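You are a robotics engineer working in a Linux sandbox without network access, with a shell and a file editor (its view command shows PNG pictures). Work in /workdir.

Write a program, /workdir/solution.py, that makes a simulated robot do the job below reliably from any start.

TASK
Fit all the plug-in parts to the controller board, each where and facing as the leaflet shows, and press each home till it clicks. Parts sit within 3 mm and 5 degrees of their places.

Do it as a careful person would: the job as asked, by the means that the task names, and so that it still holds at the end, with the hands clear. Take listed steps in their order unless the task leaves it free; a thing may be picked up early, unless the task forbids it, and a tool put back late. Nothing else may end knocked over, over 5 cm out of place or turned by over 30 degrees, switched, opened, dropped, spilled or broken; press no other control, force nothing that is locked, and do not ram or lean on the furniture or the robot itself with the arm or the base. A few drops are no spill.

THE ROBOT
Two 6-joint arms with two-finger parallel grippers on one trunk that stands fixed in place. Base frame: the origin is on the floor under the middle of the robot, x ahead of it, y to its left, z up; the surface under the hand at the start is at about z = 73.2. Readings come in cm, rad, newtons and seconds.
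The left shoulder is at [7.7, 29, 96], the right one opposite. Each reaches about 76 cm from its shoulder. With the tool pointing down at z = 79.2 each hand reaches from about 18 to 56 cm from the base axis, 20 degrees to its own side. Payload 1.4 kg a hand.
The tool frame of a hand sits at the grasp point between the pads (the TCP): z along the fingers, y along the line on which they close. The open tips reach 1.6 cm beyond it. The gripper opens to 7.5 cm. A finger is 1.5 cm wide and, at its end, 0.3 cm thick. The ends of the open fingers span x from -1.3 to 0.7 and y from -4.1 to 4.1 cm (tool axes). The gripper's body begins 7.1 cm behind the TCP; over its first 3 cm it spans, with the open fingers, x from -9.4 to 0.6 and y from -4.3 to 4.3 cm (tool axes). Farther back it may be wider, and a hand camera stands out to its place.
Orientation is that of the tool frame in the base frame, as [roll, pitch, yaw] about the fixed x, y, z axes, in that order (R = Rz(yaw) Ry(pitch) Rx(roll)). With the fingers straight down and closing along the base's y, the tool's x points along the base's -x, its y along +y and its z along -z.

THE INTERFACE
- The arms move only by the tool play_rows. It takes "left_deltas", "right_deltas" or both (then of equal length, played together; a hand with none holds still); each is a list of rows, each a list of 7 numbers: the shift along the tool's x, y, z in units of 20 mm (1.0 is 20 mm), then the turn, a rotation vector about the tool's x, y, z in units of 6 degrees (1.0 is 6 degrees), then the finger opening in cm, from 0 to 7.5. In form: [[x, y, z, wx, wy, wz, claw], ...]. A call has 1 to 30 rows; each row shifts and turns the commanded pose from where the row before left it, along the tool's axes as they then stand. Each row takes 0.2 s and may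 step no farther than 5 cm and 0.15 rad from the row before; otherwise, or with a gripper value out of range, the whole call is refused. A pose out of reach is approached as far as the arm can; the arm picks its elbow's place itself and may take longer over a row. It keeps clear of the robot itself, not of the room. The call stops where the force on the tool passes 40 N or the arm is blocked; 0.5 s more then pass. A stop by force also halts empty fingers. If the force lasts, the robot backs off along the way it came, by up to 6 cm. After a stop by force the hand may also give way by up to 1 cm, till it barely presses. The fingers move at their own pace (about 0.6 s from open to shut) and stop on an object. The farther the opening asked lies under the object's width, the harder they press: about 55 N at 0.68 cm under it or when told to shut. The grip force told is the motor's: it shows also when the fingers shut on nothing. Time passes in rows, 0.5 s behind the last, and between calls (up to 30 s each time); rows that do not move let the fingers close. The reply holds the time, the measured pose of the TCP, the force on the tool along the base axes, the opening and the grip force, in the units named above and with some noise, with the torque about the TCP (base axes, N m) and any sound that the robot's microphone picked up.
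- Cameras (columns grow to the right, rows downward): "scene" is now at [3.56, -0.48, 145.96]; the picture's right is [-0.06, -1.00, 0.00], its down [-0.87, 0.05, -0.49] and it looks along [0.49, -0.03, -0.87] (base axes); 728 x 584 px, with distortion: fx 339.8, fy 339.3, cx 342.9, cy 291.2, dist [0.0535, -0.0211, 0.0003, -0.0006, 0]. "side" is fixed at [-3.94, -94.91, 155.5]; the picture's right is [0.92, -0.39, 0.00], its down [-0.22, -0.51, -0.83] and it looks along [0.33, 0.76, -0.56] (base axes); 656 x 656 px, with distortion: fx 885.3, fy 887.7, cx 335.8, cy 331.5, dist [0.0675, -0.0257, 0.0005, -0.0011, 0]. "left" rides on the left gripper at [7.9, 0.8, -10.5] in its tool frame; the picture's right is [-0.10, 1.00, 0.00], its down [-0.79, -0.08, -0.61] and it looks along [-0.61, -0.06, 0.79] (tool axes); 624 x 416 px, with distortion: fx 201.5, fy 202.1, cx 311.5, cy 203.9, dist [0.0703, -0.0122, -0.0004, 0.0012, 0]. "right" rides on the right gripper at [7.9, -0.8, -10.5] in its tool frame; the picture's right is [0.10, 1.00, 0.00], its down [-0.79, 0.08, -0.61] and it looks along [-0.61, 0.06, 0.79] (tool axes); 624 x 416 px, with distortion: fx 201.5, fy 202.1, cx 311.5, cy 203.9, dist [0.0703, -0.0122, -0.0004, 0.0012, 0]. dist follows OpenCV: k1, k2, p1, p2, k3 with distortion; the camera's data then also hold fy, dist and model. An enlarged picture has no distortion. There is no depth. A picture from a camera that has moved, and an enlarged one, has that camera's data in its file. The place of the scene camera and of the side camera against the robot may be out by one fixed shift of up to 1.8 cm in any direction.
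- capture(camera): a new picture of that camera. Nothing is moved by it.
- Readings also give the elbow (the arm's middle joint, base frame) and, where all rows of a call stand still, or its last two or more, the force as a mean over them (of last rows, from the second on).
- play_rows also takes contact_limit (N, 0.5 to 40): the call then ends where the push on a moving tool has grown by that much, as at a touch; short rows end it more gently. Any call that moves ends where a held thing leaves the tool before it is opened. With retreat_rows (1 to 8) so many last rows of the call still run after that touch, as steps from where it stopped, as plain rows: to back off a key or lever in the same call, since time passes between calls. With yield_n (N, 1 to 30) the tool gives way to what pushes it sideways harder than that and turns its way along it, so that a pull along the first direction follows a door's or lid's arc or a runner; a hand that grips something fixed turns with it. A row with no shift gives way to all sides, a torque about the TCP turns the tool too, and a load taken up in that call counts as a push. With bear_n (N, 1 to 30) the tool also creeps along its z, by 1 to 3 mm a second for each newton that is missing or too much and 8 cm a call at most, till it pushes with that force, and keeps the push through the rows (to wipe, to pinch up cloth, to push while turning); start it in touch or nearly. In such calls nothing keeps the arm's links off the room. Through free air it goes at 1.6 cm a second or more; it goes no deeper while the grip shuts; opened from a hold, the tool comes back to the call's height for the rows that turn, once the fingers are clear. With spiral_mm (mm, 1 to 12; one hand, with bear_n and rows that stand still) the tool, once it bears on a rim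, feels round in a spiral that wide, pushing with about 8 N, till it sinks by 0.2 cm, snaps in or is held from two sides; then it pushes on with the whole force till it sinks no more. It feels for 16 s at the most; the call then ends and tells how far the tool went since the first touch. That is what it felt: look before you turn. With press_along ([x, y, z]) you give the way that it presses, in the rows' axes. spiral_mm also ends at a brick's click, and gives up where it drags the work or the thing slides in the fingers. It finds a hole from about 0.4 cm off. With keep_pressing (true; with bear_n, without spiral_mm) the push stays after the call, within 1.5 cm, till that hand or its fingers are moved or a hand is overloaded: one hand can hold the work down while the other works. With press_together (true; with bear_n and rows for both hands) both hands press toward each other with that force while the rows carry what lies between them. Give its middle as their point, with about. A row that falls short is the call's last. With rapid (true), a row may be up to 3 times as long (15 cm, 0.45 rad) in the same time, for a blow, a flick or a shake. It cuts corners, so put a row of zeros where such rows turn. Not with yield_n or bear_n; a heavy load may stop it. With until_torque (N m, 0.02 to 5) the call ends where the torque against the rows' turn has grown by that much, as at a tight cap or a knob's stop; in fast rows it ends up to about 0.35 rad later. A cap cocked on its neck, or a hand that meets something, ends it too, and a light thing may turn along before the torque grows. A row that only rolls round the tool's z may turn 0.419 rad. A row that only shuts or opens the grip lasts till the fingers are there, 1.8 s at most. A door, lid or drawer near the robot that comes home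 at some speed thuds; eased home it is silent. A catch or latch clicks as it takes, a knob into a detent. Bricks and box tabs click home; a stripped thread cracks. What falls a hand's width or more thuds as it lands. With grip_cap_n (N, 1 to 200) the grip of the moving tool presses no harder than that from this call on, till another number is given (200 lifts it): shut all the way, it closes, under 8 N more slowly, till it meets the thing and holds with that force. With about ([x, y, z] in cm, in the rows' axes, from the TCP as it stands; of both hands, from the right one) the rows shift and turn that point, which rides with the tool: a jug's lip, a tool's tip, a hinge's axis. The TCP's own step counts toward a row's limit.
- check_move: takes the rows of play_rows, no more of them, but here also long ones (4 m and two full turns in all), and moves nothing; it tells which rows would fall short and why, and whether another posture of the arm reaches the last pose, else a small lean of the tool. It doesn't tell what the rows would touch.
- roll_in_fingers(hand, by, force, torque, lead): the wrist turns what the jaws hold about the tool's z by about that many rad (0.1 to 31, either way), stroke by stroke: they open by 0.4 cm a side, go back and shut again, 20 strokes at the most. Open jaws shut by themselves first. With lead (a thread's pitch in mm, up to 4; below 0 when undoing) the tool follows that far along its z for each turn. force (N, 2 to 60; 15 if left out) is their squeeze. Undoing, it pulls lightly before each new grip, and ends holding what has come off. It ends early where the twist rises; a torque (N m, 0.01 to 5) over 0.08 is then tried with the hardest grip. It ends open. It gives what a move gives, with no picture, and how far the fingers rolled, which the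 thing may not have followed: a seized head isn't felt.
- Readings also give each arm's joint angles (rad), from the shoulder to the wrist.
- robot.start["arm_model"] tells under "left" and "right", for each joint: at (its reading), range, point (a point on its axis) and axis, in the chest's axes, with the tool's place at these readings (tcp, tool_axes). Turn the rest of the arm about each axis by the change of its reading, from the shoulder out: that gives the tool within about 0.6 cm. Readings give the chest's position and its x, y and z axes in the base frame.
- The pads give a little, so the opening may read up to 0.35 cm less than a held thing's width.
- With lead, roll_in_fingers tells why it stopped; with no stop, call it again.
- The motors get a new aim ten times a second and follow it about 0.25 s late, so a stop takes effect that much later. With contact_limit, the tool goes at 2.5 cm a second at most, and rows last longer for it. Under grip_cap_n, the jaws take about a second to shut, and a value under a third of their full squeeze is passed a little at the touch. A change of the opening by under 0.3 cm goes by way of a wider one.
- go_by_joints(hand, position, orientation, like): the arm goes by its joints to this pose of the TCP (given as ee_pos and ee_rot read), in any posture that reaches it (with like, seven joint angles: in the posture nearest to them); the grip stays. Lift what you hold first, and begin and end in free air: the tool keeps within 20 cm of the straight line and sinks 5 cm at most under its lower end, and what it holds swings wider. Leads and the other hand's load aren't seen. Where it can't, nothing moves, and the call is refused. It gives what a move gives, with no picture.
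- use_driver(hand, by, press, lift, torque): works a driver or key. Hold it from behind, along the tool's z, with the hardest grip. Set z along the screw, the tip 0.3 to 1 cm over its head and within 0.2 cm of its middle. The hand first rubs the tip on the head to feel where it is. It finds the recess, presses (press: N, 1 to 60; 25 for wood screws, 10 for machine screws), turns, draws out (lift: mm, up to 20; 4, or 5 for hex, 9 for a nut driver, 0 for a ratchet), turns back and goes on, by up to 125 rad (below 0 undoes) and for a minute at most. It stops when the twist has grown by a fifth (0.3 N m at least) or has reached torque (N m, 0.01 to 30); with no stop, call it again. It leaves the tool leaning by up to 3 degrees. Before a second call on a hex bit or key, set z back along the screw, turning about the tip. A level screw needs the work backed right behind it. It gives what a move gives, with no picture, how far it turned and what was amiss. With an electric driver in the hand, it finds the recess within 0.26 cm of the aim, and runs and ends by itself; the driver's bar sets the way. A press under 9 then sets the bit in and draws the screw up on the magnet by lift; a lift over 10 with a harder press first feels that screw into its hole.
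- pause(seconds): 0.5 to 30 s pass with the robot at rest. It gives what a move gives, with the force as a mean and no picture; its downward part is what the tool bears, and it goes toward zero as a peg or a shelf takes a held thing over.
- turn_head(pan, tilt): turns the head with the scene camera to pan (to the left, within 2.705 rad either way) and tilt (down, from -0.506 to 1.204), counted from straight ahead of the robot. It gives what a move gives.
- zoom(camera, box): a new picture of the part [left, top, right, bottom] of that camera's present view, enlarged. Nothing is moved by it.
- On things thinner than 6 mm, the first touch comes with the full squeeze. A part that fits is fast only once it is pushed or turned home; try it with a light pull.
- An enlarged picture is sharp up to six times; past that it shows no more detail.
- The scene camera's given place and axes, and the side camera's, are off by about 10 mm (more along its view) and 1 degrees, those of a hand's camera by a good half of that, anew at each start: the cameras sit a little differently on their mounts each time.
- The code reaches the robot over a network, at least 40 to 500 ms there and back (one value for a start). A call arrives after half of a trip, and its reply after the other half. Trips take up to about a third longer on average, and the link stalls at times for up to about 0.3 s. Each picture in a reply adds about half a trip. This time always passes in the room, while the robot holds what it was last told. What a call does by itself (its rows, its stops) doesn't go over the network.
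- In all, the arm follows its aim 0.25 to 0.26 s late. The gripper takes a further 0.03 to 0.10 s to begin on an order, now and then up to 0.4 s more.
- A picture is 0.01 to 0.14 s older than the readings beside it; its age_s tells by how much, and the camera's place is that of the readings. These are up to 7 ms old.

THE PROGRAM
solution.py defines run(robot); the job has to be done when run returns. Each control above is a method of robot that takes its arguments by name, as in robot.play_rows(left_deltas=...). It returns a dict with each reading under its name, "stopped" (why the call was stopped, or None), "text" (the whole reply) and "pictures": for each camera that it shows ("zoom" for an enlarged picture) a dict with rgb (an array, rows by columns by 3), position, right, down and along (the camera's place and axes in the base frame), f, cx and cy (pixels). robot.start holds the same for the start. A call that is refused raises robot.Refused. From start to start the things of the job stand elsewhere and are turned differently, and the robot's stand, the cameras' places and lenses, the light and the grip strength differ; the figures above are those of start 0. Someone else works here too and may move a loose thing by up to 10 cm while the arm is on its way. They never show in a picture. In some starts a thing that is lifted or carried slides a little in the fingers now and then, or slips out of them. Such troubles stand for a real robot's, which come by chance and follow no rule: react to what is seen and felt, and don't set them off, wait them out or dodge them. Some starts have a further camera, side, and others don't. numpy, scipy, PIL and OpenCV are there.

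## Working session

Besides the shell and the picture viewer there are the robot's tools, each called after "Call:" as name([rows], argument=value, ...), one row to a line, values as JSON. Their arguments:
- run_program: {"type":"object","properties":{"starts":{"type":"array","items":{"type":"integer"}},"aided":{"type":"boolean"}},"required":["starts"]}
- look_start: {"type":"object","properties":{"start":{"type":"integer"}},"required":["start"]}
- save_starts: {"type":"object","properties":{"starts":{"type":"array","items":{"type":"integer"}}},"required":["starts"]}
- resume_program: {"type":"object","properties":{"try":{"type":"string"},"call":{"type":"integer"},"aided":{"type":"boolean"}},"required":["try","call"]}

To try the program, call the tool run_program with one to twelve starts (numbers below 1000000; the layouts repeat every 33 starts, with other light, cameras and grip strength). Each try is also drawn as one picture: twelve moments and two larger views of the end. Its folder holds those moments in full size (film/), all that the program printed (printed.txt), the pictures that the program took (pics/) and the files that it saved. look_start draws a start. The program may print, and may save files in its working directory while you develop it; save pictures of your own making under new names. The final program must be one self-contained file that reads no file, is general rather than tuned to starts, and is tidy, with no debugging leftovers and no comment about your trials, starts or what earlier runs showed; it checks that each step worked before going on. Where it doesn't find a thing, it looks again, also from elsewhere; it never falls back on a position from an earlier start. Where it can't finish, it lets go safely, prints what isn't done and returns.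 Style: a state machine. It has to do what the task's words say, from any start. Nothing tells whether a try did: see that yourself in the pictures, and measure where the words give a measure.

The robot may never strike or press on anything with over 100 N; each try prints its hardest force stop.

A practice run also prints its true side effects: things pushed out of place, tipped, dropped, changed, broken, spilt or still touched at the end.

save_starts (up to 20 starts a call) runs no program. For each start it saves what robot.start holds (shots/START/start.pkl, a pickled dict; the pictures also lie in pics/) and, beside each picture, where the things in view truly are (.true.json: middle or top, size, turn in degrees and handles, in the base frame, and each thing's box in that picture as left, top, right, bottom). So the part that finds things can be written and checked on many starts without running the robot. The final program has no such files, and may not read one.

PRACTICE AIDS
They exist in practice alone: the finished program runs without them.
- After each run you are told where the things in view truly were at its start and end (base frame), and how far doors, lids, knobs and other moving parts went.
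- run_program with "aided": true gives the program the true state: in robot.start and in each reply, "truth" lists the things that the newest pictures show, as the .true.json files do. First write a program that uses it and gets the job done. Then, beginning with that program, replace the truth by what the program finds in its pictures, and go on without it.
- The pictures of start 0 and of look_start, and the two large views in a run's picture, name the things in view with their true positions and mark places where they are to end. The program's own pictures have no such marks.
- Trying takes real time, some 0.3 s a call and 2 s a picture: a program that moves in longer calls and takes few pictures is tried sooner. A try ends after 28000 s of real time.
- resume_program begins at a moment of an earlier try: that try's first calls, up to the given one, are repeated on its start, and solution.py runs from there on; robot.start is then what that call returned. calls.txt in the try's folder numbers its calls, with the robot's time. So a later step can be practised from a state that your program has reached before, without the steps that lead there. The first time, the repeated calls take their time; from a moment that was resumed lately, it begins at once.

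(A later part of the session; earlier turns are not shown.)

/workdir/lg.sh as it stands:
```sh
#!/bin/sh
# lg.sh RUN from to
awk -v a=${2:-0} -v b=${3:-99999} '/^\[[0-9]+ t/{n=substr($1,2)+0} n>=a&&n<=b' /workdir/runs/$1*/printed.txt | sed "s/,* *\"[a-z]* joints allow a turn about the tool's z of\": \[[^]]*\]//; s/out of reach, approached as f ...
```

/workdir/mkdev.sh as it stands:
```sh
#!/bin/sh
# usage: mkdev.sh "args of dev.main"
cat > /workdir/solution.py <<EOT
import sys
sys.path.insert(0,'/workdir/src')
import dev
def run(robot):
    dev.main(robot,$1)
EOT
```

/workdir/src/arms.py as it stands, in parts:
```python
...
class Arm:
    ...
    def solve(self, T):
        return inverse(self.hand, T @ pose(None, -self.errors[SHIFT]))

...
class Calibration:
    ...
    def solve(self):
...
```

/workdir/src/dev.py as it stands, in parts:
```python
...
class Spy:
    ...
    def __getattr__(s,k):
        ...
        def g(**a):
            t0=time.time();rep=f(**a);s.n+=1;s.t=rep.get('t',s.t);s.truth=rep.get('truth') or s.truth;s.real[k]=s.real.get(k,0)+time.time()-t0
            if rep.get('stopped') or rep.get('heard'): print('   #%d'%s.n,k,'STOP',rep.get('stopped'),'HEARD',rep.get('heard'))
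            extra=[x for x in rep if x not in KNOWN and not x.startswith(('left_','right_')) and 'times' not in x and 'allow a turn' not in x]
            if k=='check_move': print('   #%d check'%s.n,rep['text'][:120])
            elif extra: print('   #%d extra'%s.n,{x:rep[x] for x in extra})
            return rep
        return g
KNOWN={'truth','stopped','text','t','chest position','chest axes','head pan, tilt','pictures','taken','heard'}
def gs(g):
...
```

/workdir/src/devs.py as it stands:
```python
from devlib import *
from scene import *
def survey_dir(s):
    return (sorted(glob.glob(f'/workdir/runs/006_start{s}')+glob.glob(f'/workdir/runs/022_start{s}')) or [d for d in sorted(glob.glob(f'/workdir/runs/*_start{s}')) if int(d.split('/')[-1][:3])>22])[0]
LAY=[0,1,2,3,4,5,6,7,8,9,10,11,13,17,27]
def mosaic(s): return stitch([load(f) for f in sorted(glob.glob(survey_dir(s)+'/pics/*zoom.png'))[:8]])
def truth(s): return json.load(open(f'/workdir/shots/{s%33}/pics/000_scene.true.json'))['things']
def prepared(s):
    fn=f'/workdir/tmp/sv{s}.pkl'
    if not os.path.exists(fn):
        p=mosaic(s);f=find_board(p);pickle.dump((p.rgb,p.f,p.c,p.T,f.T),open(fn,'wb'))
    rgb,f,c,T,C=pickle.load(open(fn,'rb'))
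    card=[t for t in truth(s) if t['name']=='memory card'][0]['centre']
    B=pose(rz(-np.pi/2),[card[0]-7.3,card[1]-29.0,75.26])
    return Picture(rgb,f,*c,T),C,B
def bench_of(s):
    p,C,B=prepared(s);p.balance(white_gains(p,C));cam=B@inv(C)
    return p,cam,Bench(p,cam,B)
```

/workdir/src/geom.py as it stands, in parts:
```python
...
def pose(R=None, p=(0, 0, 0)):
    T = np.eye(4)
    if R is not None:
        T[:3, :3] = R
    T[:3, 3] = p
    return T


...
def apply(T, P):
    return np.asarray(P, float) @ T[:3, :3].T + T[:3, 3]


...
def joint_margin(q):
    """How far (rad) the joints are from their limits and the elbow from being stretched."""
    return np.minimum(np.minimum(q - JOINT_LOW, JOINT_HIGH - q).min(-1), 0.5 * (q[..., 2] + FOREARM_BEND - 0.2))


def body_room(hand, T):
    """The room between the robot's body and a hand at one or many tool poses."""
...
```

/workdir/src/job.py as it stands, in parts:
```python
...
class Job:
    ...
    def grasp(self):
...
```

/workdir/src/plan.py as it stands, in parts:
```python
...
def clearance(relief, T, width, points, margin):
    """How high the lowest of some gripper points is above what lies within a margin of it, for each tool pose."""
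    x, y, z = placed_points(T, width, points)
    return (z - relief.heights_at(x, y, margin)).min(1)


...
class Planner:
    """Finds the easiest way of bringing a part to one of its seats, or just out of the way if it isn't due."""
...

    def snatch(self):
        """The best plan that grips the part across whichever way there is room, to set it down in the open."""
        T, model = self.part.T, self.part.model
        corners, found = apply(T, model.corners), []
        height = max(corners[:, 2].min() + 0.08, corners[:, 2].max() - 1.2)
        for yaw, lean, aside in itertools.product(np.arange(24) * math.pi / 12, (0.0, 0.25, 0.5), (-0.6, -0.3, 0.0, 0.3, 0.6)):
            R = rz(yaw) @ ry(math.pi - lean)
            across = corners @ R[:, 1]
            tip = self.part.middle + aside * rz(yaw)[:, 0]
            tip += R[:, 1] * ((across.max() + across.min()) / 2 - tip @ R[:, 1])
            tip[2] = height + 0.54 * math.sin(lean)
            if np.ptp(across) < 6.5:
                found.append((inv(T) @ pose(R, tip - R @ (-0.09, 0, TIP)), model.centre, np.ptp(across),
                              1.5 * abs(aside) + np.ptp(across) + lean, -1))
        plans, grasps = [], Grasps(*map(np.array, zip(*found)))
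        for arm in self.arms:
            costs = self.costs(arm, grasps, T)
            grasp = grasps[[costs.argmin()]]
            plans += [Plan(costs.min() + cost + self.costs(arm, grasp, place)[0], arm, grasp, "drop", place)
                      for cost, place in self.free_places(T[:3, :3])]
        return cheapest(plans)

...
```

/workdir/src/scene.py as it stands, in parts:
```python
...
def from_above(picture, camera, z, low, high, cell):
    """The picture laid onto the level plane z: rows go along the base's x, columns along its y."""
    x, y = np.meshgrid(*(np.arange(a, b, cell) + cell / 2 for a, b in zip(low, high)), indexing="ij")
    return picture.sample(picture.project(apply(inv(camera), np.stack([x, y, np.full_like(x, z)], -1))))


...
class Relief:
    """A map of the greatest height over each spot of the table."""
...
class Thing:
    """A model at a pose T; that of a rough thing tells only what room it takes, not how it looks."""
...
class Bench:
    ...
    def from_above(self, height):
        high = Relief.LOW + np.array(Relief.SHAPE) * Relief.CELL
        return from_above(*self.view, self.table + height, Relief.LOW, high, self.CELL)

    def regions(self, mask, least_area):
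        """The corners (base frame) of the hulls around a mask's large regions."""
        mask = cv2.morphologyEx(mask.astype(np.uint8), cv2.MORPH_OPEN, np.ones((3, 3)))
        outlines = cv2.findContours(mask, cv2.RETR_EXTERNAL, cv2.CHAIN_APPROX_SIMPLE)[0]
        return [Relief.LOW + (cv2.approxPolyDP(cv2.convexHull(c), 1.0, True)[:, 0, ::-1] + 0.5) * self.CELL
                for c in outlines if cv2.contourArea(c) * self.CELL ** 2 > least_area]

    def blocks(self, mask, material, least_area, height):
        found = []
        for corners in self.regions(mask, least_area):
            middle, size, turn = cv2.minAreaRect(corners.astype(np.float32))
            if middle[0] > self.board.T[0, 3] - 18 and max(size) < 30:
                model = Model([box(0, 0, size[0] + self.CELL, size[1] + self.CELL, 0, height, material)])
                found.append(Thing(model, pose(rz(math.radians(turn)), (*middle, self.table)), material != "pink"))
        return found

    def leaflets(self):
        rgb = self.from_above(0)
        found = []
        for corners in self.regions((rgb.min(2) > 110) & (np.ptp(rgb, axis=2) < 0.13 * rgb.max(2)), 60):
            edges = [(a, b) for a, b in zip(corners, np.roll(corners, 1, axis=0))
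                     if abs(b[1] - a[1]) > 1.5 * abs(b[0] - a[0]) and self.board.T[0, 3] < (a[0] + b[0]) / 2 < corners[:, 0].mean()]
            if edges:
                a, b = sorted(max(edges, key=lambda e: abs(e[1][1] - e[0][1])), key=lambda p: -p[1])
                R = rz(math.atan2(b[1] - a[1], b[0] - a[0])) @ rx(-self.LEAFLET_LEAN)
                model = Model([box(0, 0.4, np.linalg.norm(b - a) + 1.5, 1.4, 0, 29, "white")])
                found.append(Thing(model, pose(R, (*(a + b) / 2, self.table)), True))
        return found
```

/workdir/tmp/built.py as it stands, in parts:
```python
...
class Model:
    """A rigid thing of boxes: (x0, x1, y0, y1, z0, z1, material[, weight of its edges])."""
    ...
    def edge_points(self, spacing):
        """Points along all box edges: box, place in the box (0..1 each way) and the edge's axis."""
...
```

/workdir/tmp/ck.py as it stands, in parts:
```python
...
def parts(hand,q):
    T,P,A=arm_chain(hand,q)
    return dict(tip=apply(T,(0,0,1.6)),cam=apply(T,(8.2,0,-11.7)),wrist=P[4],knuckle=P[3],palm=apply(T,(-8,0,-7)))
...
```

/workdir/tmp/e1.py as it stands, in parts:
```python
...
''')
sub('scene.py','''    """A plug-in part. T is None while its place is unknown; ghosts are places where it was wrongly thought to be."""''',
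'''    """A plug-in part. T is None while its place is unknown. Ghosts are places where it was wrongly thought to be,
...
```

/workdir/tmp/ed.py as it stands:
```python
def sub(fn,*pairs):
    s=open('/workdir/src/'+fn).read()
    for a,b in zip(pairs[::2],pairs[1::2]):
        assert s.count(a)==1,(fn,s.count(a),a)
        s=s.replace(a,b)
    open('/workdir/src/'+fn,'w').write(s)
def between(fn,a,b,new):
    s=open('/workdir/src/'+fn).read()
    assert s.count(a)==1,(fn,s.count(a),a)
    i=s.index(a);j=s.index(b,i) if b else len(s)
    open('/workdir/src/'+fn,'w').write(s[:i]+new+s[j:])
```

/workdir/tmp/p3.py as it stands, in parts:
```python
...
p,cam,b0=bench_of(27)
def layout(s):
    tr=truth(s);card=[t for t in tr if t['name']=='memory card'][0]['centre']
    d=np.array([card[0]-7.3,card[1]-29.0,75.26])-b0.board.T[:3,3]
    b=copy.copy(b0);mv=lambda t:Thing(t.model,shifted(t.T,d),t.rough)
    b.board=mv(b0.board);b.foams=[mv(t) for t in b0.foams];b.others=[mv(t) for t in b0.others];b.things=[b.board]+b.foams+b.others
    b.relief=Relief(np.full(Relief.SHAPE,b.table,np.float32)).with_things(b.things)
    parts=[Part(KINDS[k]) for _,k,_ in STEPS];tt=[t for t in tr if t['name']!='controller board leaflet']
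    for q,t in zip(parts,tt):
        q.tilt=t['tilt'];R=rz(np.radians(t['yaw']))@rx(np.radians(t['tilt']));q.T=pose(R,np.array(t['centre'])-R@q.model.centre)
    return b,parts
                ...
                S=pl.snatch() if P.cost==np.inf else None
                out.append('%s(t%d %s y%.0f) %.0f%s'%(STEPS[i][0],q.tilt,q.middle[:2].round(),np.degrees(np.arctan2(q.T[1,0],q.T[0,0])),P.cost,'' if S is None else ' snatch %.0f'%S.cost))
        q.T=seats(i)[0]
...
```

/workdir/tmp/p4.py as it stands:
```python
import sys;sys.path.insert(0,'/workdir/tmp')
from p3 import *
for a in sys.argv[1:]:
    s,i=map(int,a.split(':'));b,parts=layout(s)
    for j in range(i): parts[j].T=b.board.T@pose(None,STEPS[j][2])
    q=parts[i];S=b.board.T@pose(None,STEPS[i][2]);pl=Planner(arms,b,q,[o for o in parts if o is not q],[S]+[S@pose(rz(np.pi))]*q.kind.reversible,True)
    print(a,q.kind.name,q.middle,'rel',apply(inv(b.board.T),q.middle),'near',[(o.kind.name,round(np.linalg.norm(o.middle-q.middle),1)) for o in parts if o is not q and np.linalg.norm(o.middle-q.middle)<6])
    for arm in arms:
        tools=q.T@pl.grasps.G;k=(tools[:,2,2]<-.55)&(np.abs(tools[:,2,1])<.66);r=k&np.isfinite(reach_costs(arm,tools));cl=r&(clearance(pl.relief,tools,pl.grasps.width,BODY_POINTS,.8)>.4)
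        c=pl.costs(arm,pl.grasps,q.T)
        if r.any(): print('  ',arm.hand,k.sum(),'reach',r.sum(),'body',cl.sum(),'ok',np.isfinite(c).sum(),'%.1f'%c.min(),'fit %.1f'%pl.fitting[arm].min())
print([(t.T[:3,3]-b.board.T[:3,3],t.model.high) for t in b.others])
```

View /workdir/tmp/m.jpg

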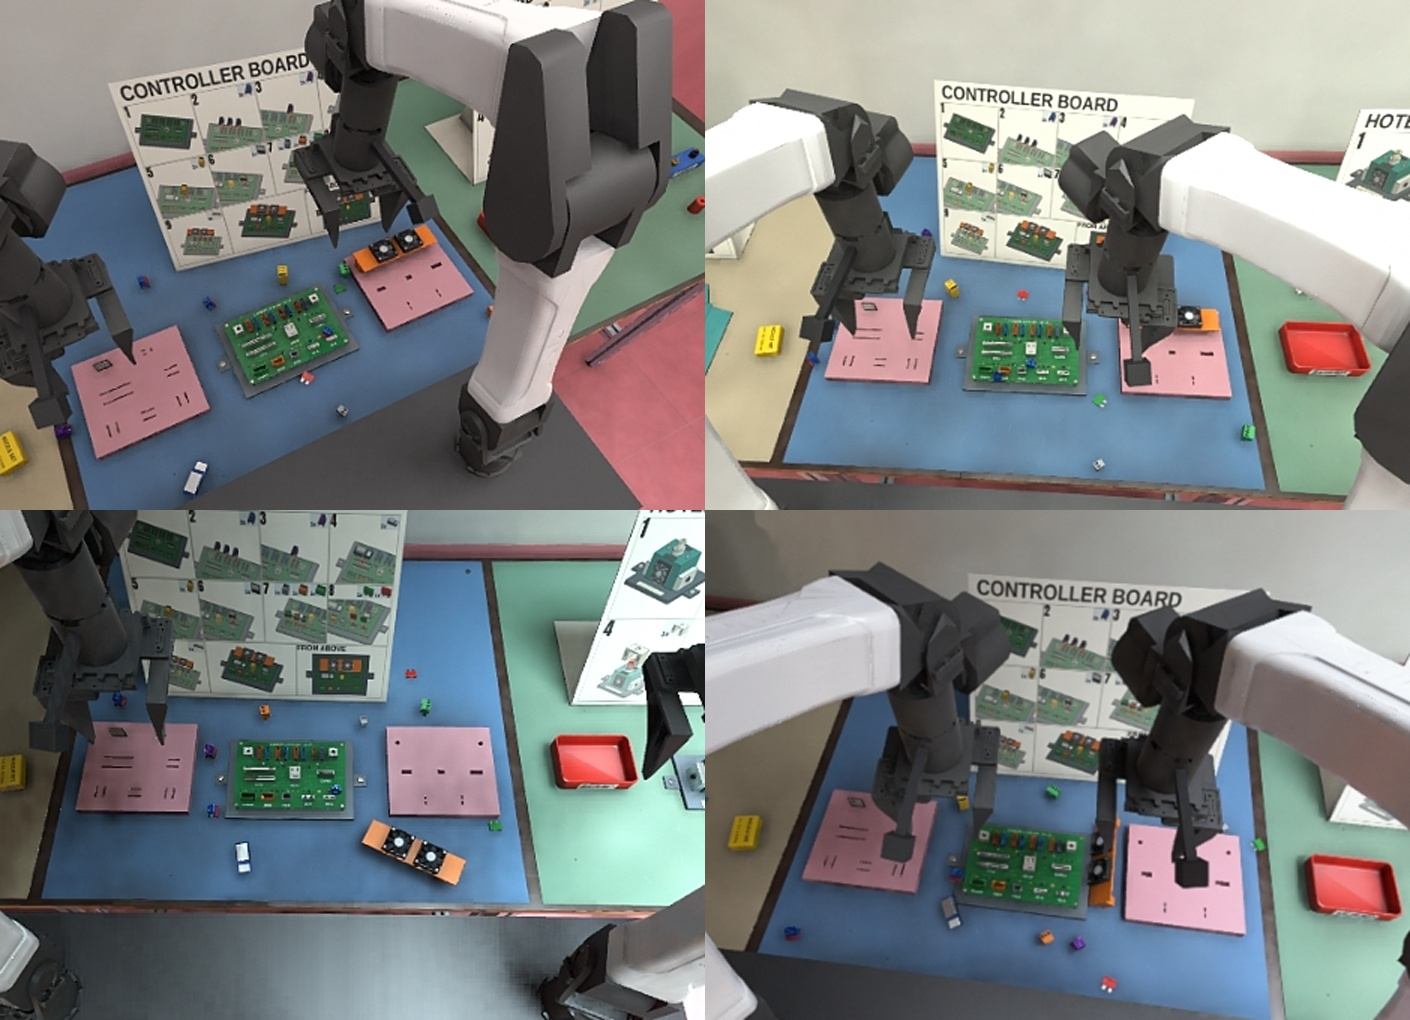

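```bash
cd /workdir && python - <<'E'
import sys;sys.path.insert(0,'src')
from devs import *
np.set_printoptions(precision=1,suppress=True)
for s in LAY:
    p,cam,b=bench_of(s);L=[t for t in truth(s) if 'leaflet' in t['name']]
    if not L: continue
    t=L[0];T=pose(rz(np.radians(t['yaw'])),t['centre']);o=min(b.others,key=lambda o:np.linalg.norm(o.T[:3,3]-t['centre']))
    print(s,apply(inv(T)@o.T,[[o.model.low[0],0,0],[o.model.high[0],0,0]]).ravel(),end=' | ')
E
python - <<'E'
s=open('/workdir/tmp/p3.py').read()
s=s.replace("b.others=[mv(t) for t in b0.others];","b.others=[mv(t) for t in b0.others if t.model.high[0]<15]+[Thing(Model([box(0,.4,43.5,1.4,0,29,'white')]),pose(rz(np.radians(t['yaw'])),(*t['centre'][:2],73.2))@pose(rx(-.32),(0,-9.65,0)),True) for t in tr if 'leaflet' in t['name']];")
open('/workdir/tmp/p3.py','w').write(s)
E
python tmp/p3.py 2 4 8 13 18 20 24 25 28 19
```

```text
2 [-21.7  -9.3 -13.3  21.8  -9.1 -13.3] | 4 [-21.8  -9.2 -13.3  21.7  -9.  -13.3] | 5 [-21.7  -9.1 -13.3  21.7  -9.4 -13.3] | 6 [-21.8  -9.3 -13.3  21.3  -9.3 -13.3] | 7 [-21.8  -9.  -13.3  21.7  -9.5 -13.3] | 8 [-21.8  -9.1 -13.3  21.7  -9.4 -13.3] | 10 [-20.8  -9.5 -13.3  21.9  -9.2 -13.3] | 11 [-22.1  -9.  -13.3  20.1  -9.4 -13.3] | 13 [-21.8  -9.2 -13.3  21.7  -9.2 -13.3] | 17 [-16.2  -9.3 -13.3  21.9  -9.  -13.3] | 2 [38.  4.] Z(t0 [63. 24.] y-39) 10 10 A(t87 [ 21. -10.] y72) 15 posts(t49 [40. -9.] y-1) inf snatch 12
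4 [48. -1.] CPU(t0 [64. 33.] y89) inf snatch 13
8 [42. -1.] POWER(t0 [ 64. -25.] y3) inf snatch inf
13 [42. -1.]
18 [ 38. -16.] 10 A(t69 [ 29. -16.] y36) 16
20 [42.  4.] HEAT(t0 [68. 35.] y-25) inf snatch inf 10 A(t87 [ 65. -17.] y-87) inf snatch inf
24 [42. -1.] 30 A(t86 [51. -9.] y-6) 12
25 [42.  4.] 10 A(t87 [54. -4.] y64) inf snatch 7 30 A(t87 [ 53. -26.] y1) inf snatch 5
28 [42.  4.] E(t0 [68. 26.] y-115) inf snatch inf
19 [48.  4.] 10 A(t87 [52. -8.] y70) 13
```

```bash
cd /workdir && python - <<'E'
import sys;sys.path.insert(0,'src')
from devs import *
ims=[]
for s in (17,27,11,9):
    p,cam,b=bench_of(s);rgb=b.from_above(0);m=(rgb.min(2) > 110) & (np.ptp(rgb, axis=2) < 0.13 * rgb.max(2))
    im=np.clip(rgb,0,255).astype(np.uint8)[...,::-1].copy();im[m]=im[m]//2+np.uint8([0,0,100])
    for c in b.regions(m,60): cv2.polylines(im,[((c-Relief.LOW)/b.CELL)[:,::-1].astype(np.int32)],True,(0,255,0),1)
    ims.append(im[::-1,::-1][:260])
cv2.imwrite('tmp/m.jpg',np.vstack([np.hstack(ims[:2]),np.hstack(ims[2:])]))
E
python tmp/p4.py 8:7 20:5 20:10 28:3 4:4 9:12 | cut -c1-200
```

```text
8:7 green plug [ 64.1 -25.   74.2] rel [24.  21.6 -1.1] near []
   right 521 reach 36 body 0 ok 0 inf fit 0.6
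20:5 relay [68.  34.6 74.9] rel [-30.6  25.5  -0.4] near []
   left 523 reach 18 body 0 ok 0 inf fit 0.4
20:10 red fuse [ 64.8 -17.4  73.4] rel [21.4 22.3 -1.9] near []
   right 71 reach 2 body 0 ok 0 inf fit 0.8
28:3 purple driver [68.4 25.9 74.3] rel [-21.9  25.9  -1. ] near []
   left 639 reach 21 body 0 ok 0 inf fit 0.6
4:4 processor [64.4 33.2 74.1] rel [-34.2  16.9  -1.2] near []
9:12 bridge [ 59.1 -36.   75.8] rel [25.   6.6  0.5] near []
[(array([  3. , -49.8,  -2.1]), array([6.2, 4.5, 3. ])), (array([-0.3, 45.2, -2.1]), array([3.2, 2.2, 3. ])), (array([18.8, 63.9, -2.1]), array([ 5.8,  1.1, 29. ])), (array([ 15.8, -58.3,  -2.1]), arr
```

View /workdir/tmp/m.jpg

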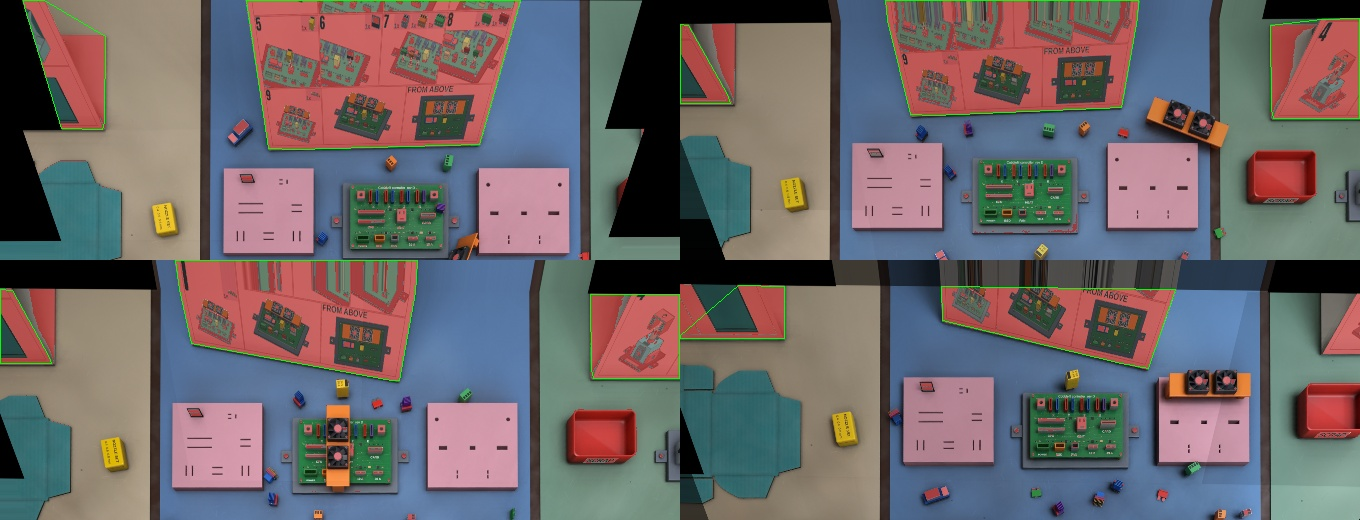

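```bash
cd /workdir/tmp && cat > e4.py <<'E'
from ed import *
between('scene.py','''                R = rz(math.atan2(b[1] - a[1]''','''        return found
''' if 0 else None,'''                T = pose(rz(math.atan2(b[1] - a[1], b[0] - a[0])), (*a, self.table))
                along, behind = ((corners - a) @ T[:2, :2]).T
                along = along[np.abs(behind) < 1.0]
                model = Model([(along.min() - 0.2, along.max() + 0.2, -0.3, 1.1, 0, 29, "white")])
                found.append(Thing(model, T @ pose(rx(-self.LEAFLET_LEAN)), True))
        return found
''')
between('plan.py','''    def snatch(self''','''        plans, grasps = [], Grasps''','''    def snatch(self):
        """The best plan that grips the part across whichever way there is room, to set it down in the open."""
        T, model = self.part.T, self.part.model
        points, found = apply(T, model.points(*model.edge_points(0.35)[:2])), []
        low, high = points[:, 2].min(), points[:, 2].max()
        for yaw, lean, roll in itertools.product(np.arange(24) * math.pi / 12, (0, 0.25, 0.5, 0.7, 0.88), (0, -0.25, 0.25, -0.45, 0.45)):
            R = rz(yaw) @ rx(roll) @ ry(math.pi - lean)
            for aside in (-0.6, -0.3, 0.0, 0.3, 0.6):
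                tip = self.part.middle + aside * rz(yaw)[:, 0]
                across = points[np.abs((points - tip) @ rz(yaw)[:, 0]) < 1.6] @ R[:, 1]
                width = np.ptp(across)
                drop = (width + 1) / 2 * abs(math.sin(roll))
                tip[2] = max(low + 0.08 + drop, high - 1.3 - drop) + 0.54 * math.sin(lean)
                tip += R[:, 1] * ((across.max() + across.min()) / 2 - tip @ R[:, 1])
                if width < 6.5 and (roll == 0 or tip[2] + drop < high - 0.3):
                    found.append((inv(T) @ pose(R, tip - R @ (-0.09, 0, TIP)), model.centre, width,
                                  1.5 * abs(aside) + width + lean + 5 * abs(roll), 96 + round(12 * yaw / math.pi)))
''')
s=open('p3.py').read().replace('43.5','42.4').replace("'' if S is None else ' snatch %.0f'%S.cost","'' if S is None else ' snatch %.0f'%S.cost+('' if S.arm is None else ' z%s w%.1f'%((q.T@S.grasp.G[0])[:3,2],S.grasp.width[0]))")
open('p3.py','w').write(s)
E
python e4.py && cd .. && time python tmp/p3.py 1 2 4 5 8 9 10 17 20 25 28 29
```

```text
1 [48. -6.] HEAT(t90 [62. 14.] y158) inf snatch 8 z[ 0.5  0.5 -0.8] w2.4
2 [38.  4.] 10 A(t87 [ 21. -10.] y72) 15 posts(t49 [40. -9.] y-1) inf snatch 10 z[ 0.  0. -1.] w3.8
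4 [48. -1.] CPU(t0 [64. 33.] y89) inf snatch 8 z[ 0.2 -0.  -1. ] w2.2
5 [38. -1.] 30 A(t87 [ 20. -19.] y-28) inf snatch inf z[ 0.  0. -1.] w2.4
8 [42. -1.] POWER(t0 [ 64. -25.] y3) inf snatch 9 z[ 0.5  0.2 -0.9] w1.8
9 [ 52. -11.] CARD(t2 [60. 18.] y-90) inf snatch 4 z[ 0.1 -0.5 -0.9] w0.9 10 A(t87 [ 40. -28.] y72) 10 posts(t0 [ 59. -36.] y-90) inf snatch 12 z[ 0.2  0.  -1. ] w4.3
10 [38. -6.] 30 A(t87 [ 29. -27.] y-125) 10
17 [ 42. -11.] 10 A(t90 [ 35. -48.] y4) 12 30 A(t87 [ 26. -42.] y-171) 9 posts(t59 [ 31. -23.] y-20) inf snatch 8 z[ 0. -0. -1.] w3.5
20 [42.  4.] HEAT(t0 [68. 35.] y-25) inf snatch 10 z[ 0.7 -0.4 -0.6] w2.4 10 A(t87 [ 65. -17.] y-87) inf snatch inf z[ 0. -0. -1.] w1.9
25 [42.  4.] 10 A(t87 [54. -4.] y64) inf snatch 7 z[ 0.1  0.5 -0.9] w2.2 30 A(t87 [ 53. -26.] y1) inf snatch 5 z[ 0. -0. -1.] w2.0
28 [42.  4.] E(t0 [68. 26.] y-115) inf snatch 9 z[ 0.5 -0.5 -0.6] w2.1
29 [38. -1.] POWER(t90 [ 32. -36.] y104) inf snatch 7 z[ 0. -0. -1.] w2.1 BED(t0 [ 57. -26.] y-48) 10 10 A(t87 [49.  6.] y-68) inf snatch 7 z[-0. -0. -1.] w2.4
real	0m32.286s
user	0m32.201s
sys	0m0.280s
```

```bash
cd /workdir && cat > tmp/p5.py <<'E'
import sys;sys.path.insert(0,'/workdir/tmp')
from p3 import *
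import plan
old=Planner.costs
def costs(pl,arm,g,T,relief=None):
    c=old(pl,arm,g,T,relief)
    if len(g)>1 and g.family[0]>=96:
        tools=T@g.G;k=(tools[:,2,2]<-.55)&(np.abs(tools[:,2,1])<.66)
        behind=tools@pose(None,(0,0,-4.5));m=np.minimum(*(joint_margin(arm.solve(P)) for P in (tools,behind)));room=np.minimum(body_room(arm.hand,tools),body_room(arm.hand,behind))
        r=k&(m>.025);cl=clearance(pl.relief,tools,g.width,BODY_POINTS,.8);tp=clearance(pl.relief,tools,g.width,TIP_POINTS,.1)
        print(arm.hand,len(g),k.sum(),'reach',r.sum(),'ok',np.isfinite(c).sum())
        for i in sorted(np.flatnonzero(r),key=lambda i:-min(room[i],cl[i],tp[i]+1))[:5]: print('   z',tools[i,:3,2],'x',tools[i,:3,0],'m %.2f room %.1f body %.1f tip %.2f w %.1f'%(m[i],room[i],cl[i],tp[i],g.width[i]))
    return c
Planner.costs=costs
for a in sys.argv[1:]:
    s,i=map(int,a.split(':'));b,parts=layout(s)
    q=parts[i];S=b.board.T@pose(None,STEPS[i][2]);pl=Planner(arms,b,q,[],[S],True);print(a,q.middle,apply(q.T,q.model.corners)[:,2].min(),pl.snatch().cost)
E
python tmp/p5.py 5:11 20:10
```

```text
left 600 600 reach 285 ok 0
   z [-0.6 -0.3 -0.8] x [ 0.7  0.4 -0.6] m 0.29 room -0.1 body 0.9 tip 0.07 w 2.3
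   z [-0.6 -0.3 -0.8] x [ 0.7  0.4 -0.6] m 0.29 room -0.3 body 0.9 tip 0.07 w 2.3
   z [ 0.  0. -1.] x [-1. -0. -0.] m 0.06 room -0.5 body 4.1 tip 0.07 w 2.4
   z [ 0.  0. -1.] x [-0.9 -0.5 -0. ] m 0.22 room -0.5 body 4.1 tip 0.07 w 2.3
   z [ 0.  0. -1.] x [-1. -0. -0.] m 0.05 room -0.5 body 4.1 tip 0.07 w 2.4
right 600 600 reach 225 ok 0
   z [ 0.  0. -1.] x [-1. -0. -0.] m 0.40 room -0.5 body 4.1 tip 0.07 w 2.4
   z [ 0.  0. -1.] x [-0.9 -0.5 -0. ] m 0.46 room -0.5 body 4.1 tip 0.07 w 2.3
   z [ 0.  0. -1.] x [-1. -0. -0.] m 0.41 room -0.5 body 4.1 tip 0.07 w 2.4
   z [ 0.  0. -1.] x [-1. -0. -0.] m 0.42 room -0.5 body 4.1 tip 0.07 w 2.4
   z [ 0.  0. -1.] x [-1. -0. -0.] m 0.43 room -0.5 body 4.1 tip 0.07 w 2.4
5:11 [ 19.5 -19.4  73.4] 73.19035149319362 inf
left 600 600 reach 0 ok 0
right 600 600 reach 99 ok 0
   z [ 0.4  0.7 -0.6] x [-0.3 -0.6 -0.8] m 0.34 room 37.1 body 0.3 tip 0.07 w 2.4
   z [ 0.4  0.7 -0.6] x [-0.3 -0.6 -0.8] m 0.33 room 37.2 body 0.3 tip 0.07 w 2.4
   z [ 0.4  0.7 -0.6] x [-0.3 -0.6 -0.8] m 0.32 room 37.4 body 0.3 tip 0.07 w 2.4
   z [ 0.4  0.7 -0.6] x [-0.3 -0.6 -0.8] m 0.32 room 37.5 body 0.3 tip 0.07 w 2.4
   z [ 0.4  0.7 -0.6] x [-0.3 -0.6 -0.8] m 0.31 room 37.7 body 0.3 tip 0.07 w 2.4
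20:10 [ 64.8 -17.4  73.4] 73.19035149319362 inf
```

```bash
cd /workdir/tmp && python - <<'E'
from ed import *
sub('plan.py','''        for yaw, lean, roll in itertools.product(np.arange(24) * math.pi / 12, (0, 0.25, 0.5, 0.7, 0.88), (0, -0.25, 0.25, -0.45, 0.45)):
''','''        leans, rolls = (-0.45, -0.22, 0, 0.25, 0.5, 0.68, 0.82), (0, -0.25, 0.25, -0.45, 0.45)
        for yaw, lean, roll in itertools.product(np.arange(24) * math.pi / 12, leans, rolls):
''','0.54 * math.sin(lean)','0.54 * abs(math.sin(lean))','+ width + lean + 5','+ width + abs(lean) + 5')
E
cd .. && python tmp/p3.py 5 20 28 && python - <<'E'
import sys;sys.path.insert(0,'src')
from devs import *
np.set_printoptions(precision=1,suppress=True)
for s in (11,17):
    p,cam,b=bench_of(s);L=[t for t in truth(s) if 'leaflet' in t['name']]
    t=L[0];T=pose(rz(np.radians(t['yaw'])),t['centre']);o=min(b.others,key=lambda o:np.linalg.norm(o.middle-t['centre']))
    print(s,apply(inv(T)@o.T,[[o.model.low[0],0,0],[o.model.high[0],0,0]]).ravel(),end=' | ')
E
./mkdev.sh "skip=range(10),limit=700"
```

```text
5 [38. -1.] 30 A(t87 [ 20. -19.] y-28) inf snatch 9 z[-0.2  0.1 -1. ] w2.0
20 [42.  4.] HEAT(t0 [68. 35.] y-25) inf snatch 10 z[ 0.5 -0.5 -0.7] w2.6 10 A(t87 [ 65. -17.] y-87) inf snatch 9 z[ 0.4  0.6 -0.7] w2.4
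28 [42.  4.] E(t0 [68. 26.] y-115) inf snatch 10 z[ 0.6 -0.3 -0.8] w2.1
11 [-21.6  -9.  -13.3  21.1  -9.4 -13.3] | 17 [-21.3  -9.4 -13.3  21.3  -9.  -13.3] | 
```

Call:
run_program(starts=[27], aided=true)

```text
start 27: the program ran to its end; ended at 707 s after 394 calls; force stops 1, the hardest at 40 N; side effects: cb bridge is still touched; picture: runs/027_start27/film.png
truly, at the start (base frame, cm): stepper driver middle [51.9, 13.8, 74.3], turned 131.0 degrees; stepper driver middle [29.1, 27.4, 74.3], turned -157.0 degrees; stepper driver middle [59.6, 19.4, 74.3], turned -125.0 degrees; stepper driver middle [60.5, 10.2, 74.3], turned -80.0 degrees; processor module middle [33.9, 14.8, 74.1], turned 29.0 degrees; relay middle [35.4, -4.1, 74.9], turned 49.0 degrees; memory card middle [54.8, 28.0, 75.0], turned -90.0 degrees; terminal plug middle [59.9, -5.7, 74.2], turned 78.0 degrees; terminal plug middle [60.2, -12.6, 74.2], turned -50.0 degrees; terminal plug middle [35.0, -32.1, 74.2], turned -116.0 degrees; flat fuse middle [60.5, -20.7, 73.4], turned -108.0 degrees; flat fuse middle [40.3, -39.8, 73.4], turned 21.0 degrees; fan bridge middle [60.3, -32.3, 75.2], turned 69.0 degrees; nozzle pack middle [47.5, 44.5, 74.1], turned -170.0 degrees
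truly, at the end (base frame, cm): stepper driver middle [51.9, 13.8, 74.3], turned 131.0 degrees; stepper driver middle [29.1, 27.4, 74.3], turned -157.0 degrees; stepper driver middle [59.6, 19.4, 74.3], turned -125.0 degrees; stepper driver middle [60.5, 10.2, 74.3], turned -80.0 degrees; processor module middle [33.9, 14.8, 74.1], turned 29.0 degrees; relay middle [35.4, -4.1, 74.9], turned 49.0 degrees; memory card middle [54.8, 28.0, 75.0], turned -90.0 degrees; terminal plug middle [59.9, -5.7, 74.2], turned 78.0 degrees; terminal plug middle [60.2, -12.6, 74.2], turned -50.0 degrees; terminal plug middle [35.0, -32.1, 74.2], turned -116.0 degrees; flat fuse middle [42.9, -4.0, 76.4], turned 90.0 degrees; flat fuse middle [42.9, -7.4, 76.4], turned 90.0 degrees; fan bridge middle [32.0, -17.4, 74.7], turned 91.0 degrees; teal spares box right lid wing middle [36.8, 64.5, 73.3], turned to 0.0 degrees (shut 90.0, open 0.0); nozzle pack middle [47.5, 44.5, 74.1], turned -170.0 degrees; scrap tray middle [50.5, -51.0, 74.6], turned -90.0 degrees
truly, parts that move: teal spares box right lid wing turns from 90 (shut) to 0 (open) degrees: 0 at the start, 0 to 0 on the way, 0 at the end; teal spares box lid flap turns from 90 (shut) to 0 (open) degrees: 0 at the start, 0 to 0 on the way, 0 at the end
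4.8 13.9 74. ] tilt 1 yaw 28 score 1.52
    relay [35.9 -5.1 74.8] tilt 0 yaw 48 score 1.49
    card [55.8 26.5 75.1] tilt 0 yaw -92 score 1.27
    green plug [60.3 -7.3 74.2] tilt 1 yaw 77 score 1.67
    orange plug [ 60.4 -14.2  74.2] tilt 1 yaw -52 score 1.37
    grey plug [ 34.8 -33.1  74.2] tilt 0 yaw -118 score 1.52
    bridge [ 31.2 -11.3  74.7] tilt 57 yaw 138 score 1.19
[370 t638 r474] choose 
[370 t638 r474] approach bridge
   plan 8.1 r ?+60+ tip[0.05, -0.64, 3.78] drop [ 32. -18.  74.]
   #372 locate 1.08 [0.2 0.2 0.1] [-0.28  0.15 -0.11]
   plan 8.2 r ?+60+ tip[0.05, -0.62, 3.77] drop [ 32. -18.  74.]
[372 t652 r491] grasp bridge
   reach 1 calls [-0.01  0.18  0.07]
   reach 1 calls [ 0.03 -0.09  0.08]
[375 t667 r496] lift bridge
[376 t669 r498] put_down bridge
[381 t677 r502] choose 
[381 t677 r502] approach bridge
   plan 8.1 r ?+45- tip[0.05, -0.62, 3.77] drop [ 32. -18.  74.]
   #383 locate 0.95 [  1.1 -35.2  -3. ] [ 1.46 -0.13  0.64]
   plan 3.9 r ?+45- tip[-0.0, -0.93, 3.4] drop [ 29. -13.  75.]
[383 t684 r519] grasp bridge
   #384 play_rows STOP stopped in row 6 (right hand): the force on the tool passed its limit at 40 N (the readings are from after the stop); the commanded pose is now the measured one HEARD None
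   #384 extra {'stops so far': '1, the hardest at 40 N', 'stopped in row 6 (right hand)': 'the force on the tool passed its limit at 40 N (the readings are from after the stop); the commanded pose is now the measured one'}
   #385 extra {'stops so far': '1, the hardest at 40 N'}
   #386 extra {'stops so far': '1, the hardest at 40 N'}
   #387 extra {'stops so far': '1, the hardest at 40 N'}
   #388 extra {'stops so far': '1, the hardest at 40 N'}
   reach 5 calls [ 0.32 -1.74 -1.84]
   #389 extra {'stops so far': '1, the hardest at 40 N'}
   #390 extra {'stops so far': '1, the hardest at 40 N'}
   #391 extra {'stops so far': '1, the hardest at 40 N'}
   #392 extra {'stops so far': '1, the hardest at 40 N'}
   #393 extra {'stops so far': '1, the hardest at 40 N'}
   reach 5 calls [ 0.36 -0.7  -0.76]
   #394 extra {'stops so far': '1, the hardest at 40 N'}
TROUBLE the fingers missed the bridge



real 529 cpu 147 sim 707 calls 394 {'go_by_joints': 1, 'turn_head': 2, 'zoom': 64, 'play_rows': 315, 'check_move': 1} fitted [10, 11] ["42:the hands can't meet there", "147:the other hand doesn't get to the green fuse", '183:the other hand missed the green fuse', '358:the fingers missed the bridge', '394:the fingers missed the bridge']
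```

```bash
cd /workdir && sed -i "s/KNOWN={'truth',/KNOWN={'truth','stops so far',/; s/ and 'allow a turn' not in x\]/ and 'allow a turn' not in x and 'stopped in' not in x]/; s/'STOP',rep.get('stopped')/'STOP',str(rep.get('stopped'))[:90]/" src/dev.py && ./lg.sh 027 9 300 150 | grep -v -E "^    [a-z]+.* tilt|cal 0|fingers \(" | cut -c1-140
```

```text
[11 t4 r10] calibrate 
[31 t59 r39] find_parts 
[31 t59 r50] approach red fuse
   plan 7.0 r x+60+ tip[0.0, -0.11, 0.89] pass > y+15- tip[0.03, 0.0, 1.35] [37. -0. 86.]
   #33 locate 1.49 [-0.1  1.4 -0.3] [ 0.2  -0.23 -0.31]
   plan 7.0 r x+60+ tip[0.0, -0.11, 0.89] pass > y+15- tip[0.03, 0.0, 1.35] [37. -0. 86.]
[33 t74 r56] grasp red fuse
   reach 1 calls [-0.18 -0.03 -0.11]
   reach 1 calls [-0.29 -0.04 -0.31]
[36 t79 r58] lift red fuse
[37 t81 r60] inspect red fuse
   #38 hold 0.89 w1.69 [ 0.1 -0.1 -0.2] [-0.09  0.01 -0.05]
   next 5.3 r x+60+ tip[-0.01, -0.13, 0.69] pass > y+15- tip[0.03, 0.0, 1.57] [37. -0. 86.]
[38 t81 r60] pass_over red fuse
   #40 hold 0.89 w1.69 [ 0.   0.1 -0.2] [ 0.01  0.   -0.02]
   #42 check left hand would fall short: row 2, 3, 4 (row 2: the arm would meet the other arm; short by 0.4 cm and 0.0 rad; no clear 
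TROUBLE the hands can't meet there
[42 t91 r67] recover red fuse
[51 t111 r78] look_around red fuse
[61 t116 r88] find_parts red fuse
[61 t116 r91] approach red fuse
   plan 6.2 r x-75- tip[0.0, -0.02, 0.97] pass > y+15- tip[0.03, 0.0, 1.57] [36. -0. 85.]
   #63 locate 1.54 [-0.4 -0.8  0.5] [-0.51  0.42  0.07]
   plan 6.2 r x-75- tip[0.0, -0.02, 0.97] pass > y+15- tip[0.03, 0.0, 1.57] [36. -0. 85.]
[63 t128 r96] grasp red fuse
   reach 1 calls [ 0.2   0.11 -0.02]
   reach 1 calls [ 0.1   0.29 -0.48]
[66 t133 r98] lift red fuse
[67 t135 r99] inspect red fuse
   #68 hold 0.90 w1.70 [ 0.1 -0.1 -0. ] [0.09 0.02 0.05]
   next 5.2 r x-75- tip[0.02, 0.16, 1.04] pass > y+15- tip[0.03, 0.0, 1.57] [36. -0. 85.]
[68 t135 r100] pass_over red fuse
   #70 hold 0.90 w1.70 [-0.2  0.6 -0.2] [ 0.04  0.01 -0.07]
   #72 check every row is in reach
   reach 4 calls [ 0.01  0.09 -0.02]
   reach 4 calls [ 0.01 -0.02 -0.03]
[87 t165 r119] inspect red fuse
   #88 hold 0.69 w0.40 [ 0.   0.6 -0. ] [-0.35 -0.02  0.27]
   next 1.2 l y+15- tip[0.39, -0.02, 1.77] fit
[88 t165 r120] align red fuse
   #90 hold 0.69 w0.40 [-0.1 -0.2 -0. ] [ 0.   -0.01  0.01]
   #90 board 0.66 [ 0.3 -0.1 -0.3] [-0.13  0.14 -0.01]
      off [ 0.28 -0.02  1.33] [-0.1  0.1  0.2] F [-3.  2.  1.] e 0.00 true-raw [1.47 0.52 0.33] e~-0.50
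[90 t171 r124] set_on red fuse
   reach 1 calls [ 0.01 -0.   -0.04]
   creep True 2
   #96 hold 0.69 w0.40 [ 0.1 -0.   0. ] [0. 0. 0.]
   #96 board 0.64 [-0.1 -0.1 -0. ] [0.03 0.01 0.01]
      TOUCH 0.29 [ 0.1   0.04 -0.35] [ 0.4 -0.4  0. ] F [-2.  1.  4.] e 0.08 true-raw [1.4  0.47 0.26] e~-0.39
   reach 1 calls [ 0.1  -0.09  0.25]
   creep True 5
   #106 hold 0.69 w0.40 [-0.  0. -0.] [ 0.    0.   -0.01]
   #106 board 0.62 [-0.  -0.1  0. ] [-0.05  0.05  0.07]
      TOUCH 0.03 [ 0.5   0.07 -0.01] [ 0.3 -0.4 -0. ] F [-1.  1.  3.] e -0.42 true-raw [1.46 0.49 0.26] e~-0.38
   reach 2 calls [ 0.04 -0.01  0.03]
   creep False 6
   #118 hold 0.69 w0.40 [-0.1  0.1  0.1] [-0.  0.  0.]
   #118 board 0.63 [-0.   0.  -0.1] [ 0.04 -0.05 -0.06]
      TOUCH 0.84 [ 0.04 -0.01 -0.06] [-0.1 -0.4  0.1] F [ 0. -1.  4.] e -0.42 true-raw [1.42 0.45 0.31] e~-0.46
[118 t198 r143] press red fuse
   push -14.0 [-0. -0.  9.] z 79.01 
   #120 play_rows STOP None HEARD snap
   push -19.0 [ 2. -2. 16.] z 78.63 snap
   push -1.0 [ 2. -2.  1.] z 78.51 snap
[124 t205 r147] verify red fuse
   #125 board 0.66 [-0.   0.  -0.1] [ 0.05 -0.03  0.02]
Fitted the red fuse (10 A).
[125 t205 r149] approach green fuse
   plan 6.5 r x-75- tip[0.0, -0.02, 0.97] pass > y-15+ tip[-0.03, 0.0, 1.57] [37. -0. 85.]
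   #128 locate 1.54 [-1.5  0.6 -0.6] [-0.27 -0.37 -0.17]
   plan 6.1 r x-90- tip[0.0, -0.16, 1.05] pass > y-15+ tip[-0.03, 0.0, 1.35] [29. -0. 85.]
[128 t216 r154] grasp green fuse
   reach 1 calls [-0.08  0.24  0.1 ]
   reach 1 calls [ 0.1  -0.01 -0.24]
[131 t221 r156] lift green fuse
[132 t223 r157] inspect green fuse
   #133 hold 0.87 w1.80 [-0.5  0.3  0.7] [-0.08 -0.   -0.06]
   next 6.2 r x-90- tip[0.0, -0.3, 1.4] pass > y+15- tip[0.03, 0.0, 1.57] [36. -0. 85.]
[133 t223 r158] pass_over green fuse
   #135 hold 0.87 w1.79 [-0.2 -0.3  0.4] [ 0.02 -0.01 -0.01]
   #137 check every row is in reach
   reach 4 calls [0.03 0.07 0.05]
   reach 4 calls [ 0.17  0.49 -0.15]
TROUBLE the other hand doesn't get to the green fuse
[147 t241 r172] recover green fuse
[156 t260 r184] look_around green fuse
[166 t265 r193] find_parts green fuse
[166 t265 r195] approach green fuse
   plan 6.4 l x-105+ tip[0.0, -0.02, 1.28] pass > y-15+ tip[-0.03, 0.0, 1.35] [36.  1. 86.]
   #168 locate 1.48 [ 1.   2.2 -0.7] [ 0.16 -0.42 -0.11]
   plan 6.3 l x-105+ tip[0.0, -0.02, 1.28] pass > y-15+ tip[-0.03, 0.0, 1.35] [36.  1. 86.]
[168 t276 r200] grasp green fuse
   reach 1 calls [-0.2  -0.05  0.05]
   reach 1 calls [-0.03  0.03 -0.45]
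[171 t281 r202] lift green fuse
[172 t283 r204] inspect green fuse
   #173 hold 0.63 w1.81 [ 0.7 -2.4 -0.3] [ 0.1  -0.13  0.05]
   next 5.7 l x-105+ tip[0.13, 0.19, 1.36] pass > y+15- tip[0.03, 0.0, 1.57] [36.  1. 86.]
[173 t283 r204] pass_over green fuse
   #175 hold 0.63 w1.81 [ 0.2  0.3 -0.5] [-0.01  0.    0.02]
   #177 check every row is in reach
   reach 1 calls [ 0.04  0.02 -0.07]
   reach 2 calls [ 0.07 -0.06 -0.07]
TROUBLE the other hand missed the green fuse
[183 t299 r217] recover green fuse
[192 t318 r228] look_around green fuse
[202 t323 r237] find_parts green fuse
[202 t323 r240] approach green fuse
   plan 9.6 l x+90- tip[0.0, 0.16, 1.56] put [30.  4. 73.]
   #204 locate 1.59 [-1.5 -1.3 -0.2] [ 0.32 -0.19 -0.23]
   plan 9.6 l x+90- tip[0.0, 0.16, 1.56] put [30.  4. 73.]
[204 t333 r244] grasp green fuse
   reach 1 calls [-0.15  0.05  0.07]
   reach 4 calls [-0.    0.02 -0.62]
[210 t341 r247] lift green fuse
[211 t343 r248] inspect green fuse
   #212 hold 0.40 w1.84 [-1.  12.3 -0.6] [0.01 0.22 0.09]
   next 8.7 l x+90- tip[0.22, -0.24, 1.45] put [31.  5. 73.]
[212 t343 r249] put_down green fuse
[217 t352 r254] approach green fuse
   plan 6.0 r x+90+ tip[0.0, 0.16, 1.05] pass > y-15+ tip[-0.03, 0.0, 1.35] [36. -1. 85.]
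   #220 locate 1.40 [ -28.1 -175.6    6.9] [-0.54  1.49 -0.04]
   plan 6.5 r x-75- tip[0.0, -0.02, 0.97] pass > y-15+ tip[-0.03, 0.0, 1.57] [37. -0. 85.]
[220 t362 r260] grasp green fuse
   reach 1 calls [0.08 0.06 0.1 ]
   reach 1 calls [-0.15  0.05 -0.53]
[223 t369 r263] lift green fuse
[224 t371 r264] inspect green fuse
   #225 hold 0.91 w1.74 [-0.6  0.4  0.6] [-0.09  0.03 -0.19]
   next 5.3 r x-75- tip[0.02, 0.03, 0.83] pass > y-15+ tip[-0.03, 0.0, 1.35] [37. -0. 85.]
[225 t371 r264] pass_over green fuse
   #227 hold 0.91 w1.74 [-0.3  1.   0.3] [ 0.04 -0.01 -0.07]
   #229 check every row is in reach
   reach 4 calls [ 0.02  0.19 -0.11]
   reach 4 calls [ 0.1   0.02 -0.06]
[244 t400 r283] inspect green fuse
   #245 hold 0.79 w0.40 [ 0. -0. -0.] [-0.07 -0.   -0.03]
   next 1.3 l y-15+ tip[-0.21, 0.0, 1.31] fit
[245 t400 r284] align green fuse
   #247 hold 0.79 w0.40 [-0.1  0.1  0.1] [-0.01  0.01  0.  ]
   #247 board 0.62 [ 0.2 -0.1 -0.5] [-0.08  0.24  0.03]
      off [0.26 0.46 3.06] [ 1.8 -1.3 -0.3] F [ 4. -5.  0.] e 0.00 true-raw [-1.21 -0.43  0.1 ] e~-0.16
[247 t407 r288] set_on green fuse
   reach 3 calls [-0.19  0.21 -0.19]
   creep True 0
   #253 hold 0.68 w0.40 [-0.1  5.  -0. ] [-0.01  0.02  0.  ]
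   #253 board 0.66 [ 0.1 -0.1  0. ] [-0.01 -0.02  0.03]
      TOUCH 0.14 [-0.36  0.03  0.05] [0.1 4.9 0. ] F [ 1. -2.  5.] e -0.20 true-raw [-1.13 -0.42  0.06] e~-0.09
   reach 4 calls [-0.12  0.07 -0.24]
   creep False 6
   #267 hold 0.68 w0.40 [-0.  -0.   0.1] [ 0.01 -0.    0.  ]
   #267 board 0.69 [ 0. -0.  0.] [ 0.01 -0.04 -0.02]
      TOUCH 0.01 [0.3  0.17 0.01] [ 0.3 -0.8 -0.2] F [-1.  0.  5.] e -0.06 true-raw [-1.1  -0.46 -0.01] e~0.01
   reach 1 calls [-0.19  0.16 -0.15]
   creep True 0
   #272 hold 0.68 w0.38 [-0.1  0.1 -0.1] [ 0. -0. -0.]
   #272 board 0.68 [-0.1 -0.1  0.1] [-0.06  0.05  0.06]
      TOUCH 0.89 [ 0.01  0.01 -0.06] [-0.3  0.4 -0.1] F [-4.  3.  4.] e -0.06 true-raw [-1.12 -0.41  0.06] e~-0.10
[272 t432 r306] press green fuse
   push -14.0 [-2.  1. 10.] z 78.71 
   #274 play_rows STOP None HEARD snap
   push -19.0 [-1.  0. 16.] z 78.41 snap
   push -1.0 [ 4. -3.  2.] z 78.29 snap
[278 t440 r311] verify green fuse
   #279 board 0.64 [ 0.   0.  -0.2] [ 0.05 -0.04 -0.02]
Fitted the green fuse (30 A).
[279 t440 r312] approach bridge
   plan 5.4 r y-30- tip[-1.33, 0.0, 3.47] fit
   #282 locate 1.44 [-2.5 -1.7  0.4] [-0.15 -0.38 -0.55]
   plan 4.9 r y-15- tip[-3.46, 0.0, 3.34] fit
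[282 t451 r316] grasp bridge
   reach 2 calls [-0.06 -0.01 -0.22]
   reach 4 calls [ 0.06  0.19 -0.13]
[289 t461 r320] lift bridge
[290 t463 r321] inspect bridge
   #291 hold 0.87 w3.90 [ 0.9  1.7 -0.8] [ 0.1  -0.02 -0.  ]
   next 6.0 r y-15- tip[-3.53, -0.03, 3.42] put [ 31. -18.  73.]
[291 t463 r322] put_down bridge
[296 t475 r329] approach bridge
   plan 2.2 r y+15- tip[1.61, 0.0, 3.34] fit
   #298 locate 1.29 [ -89.6   -4.4 -151.4] [ 0.31 -0.09 -0.67]
   plan 7.8 r ?+45- tip[-0.09, 0.68, 3.74] drop [ 29. -18.  74.]
[298 t479 r341] grasp bridge
   reach 1 calls [-0.12 -0.16  0.19]
   reach 1 calls [ 0.02 -0.04  0.03]
```

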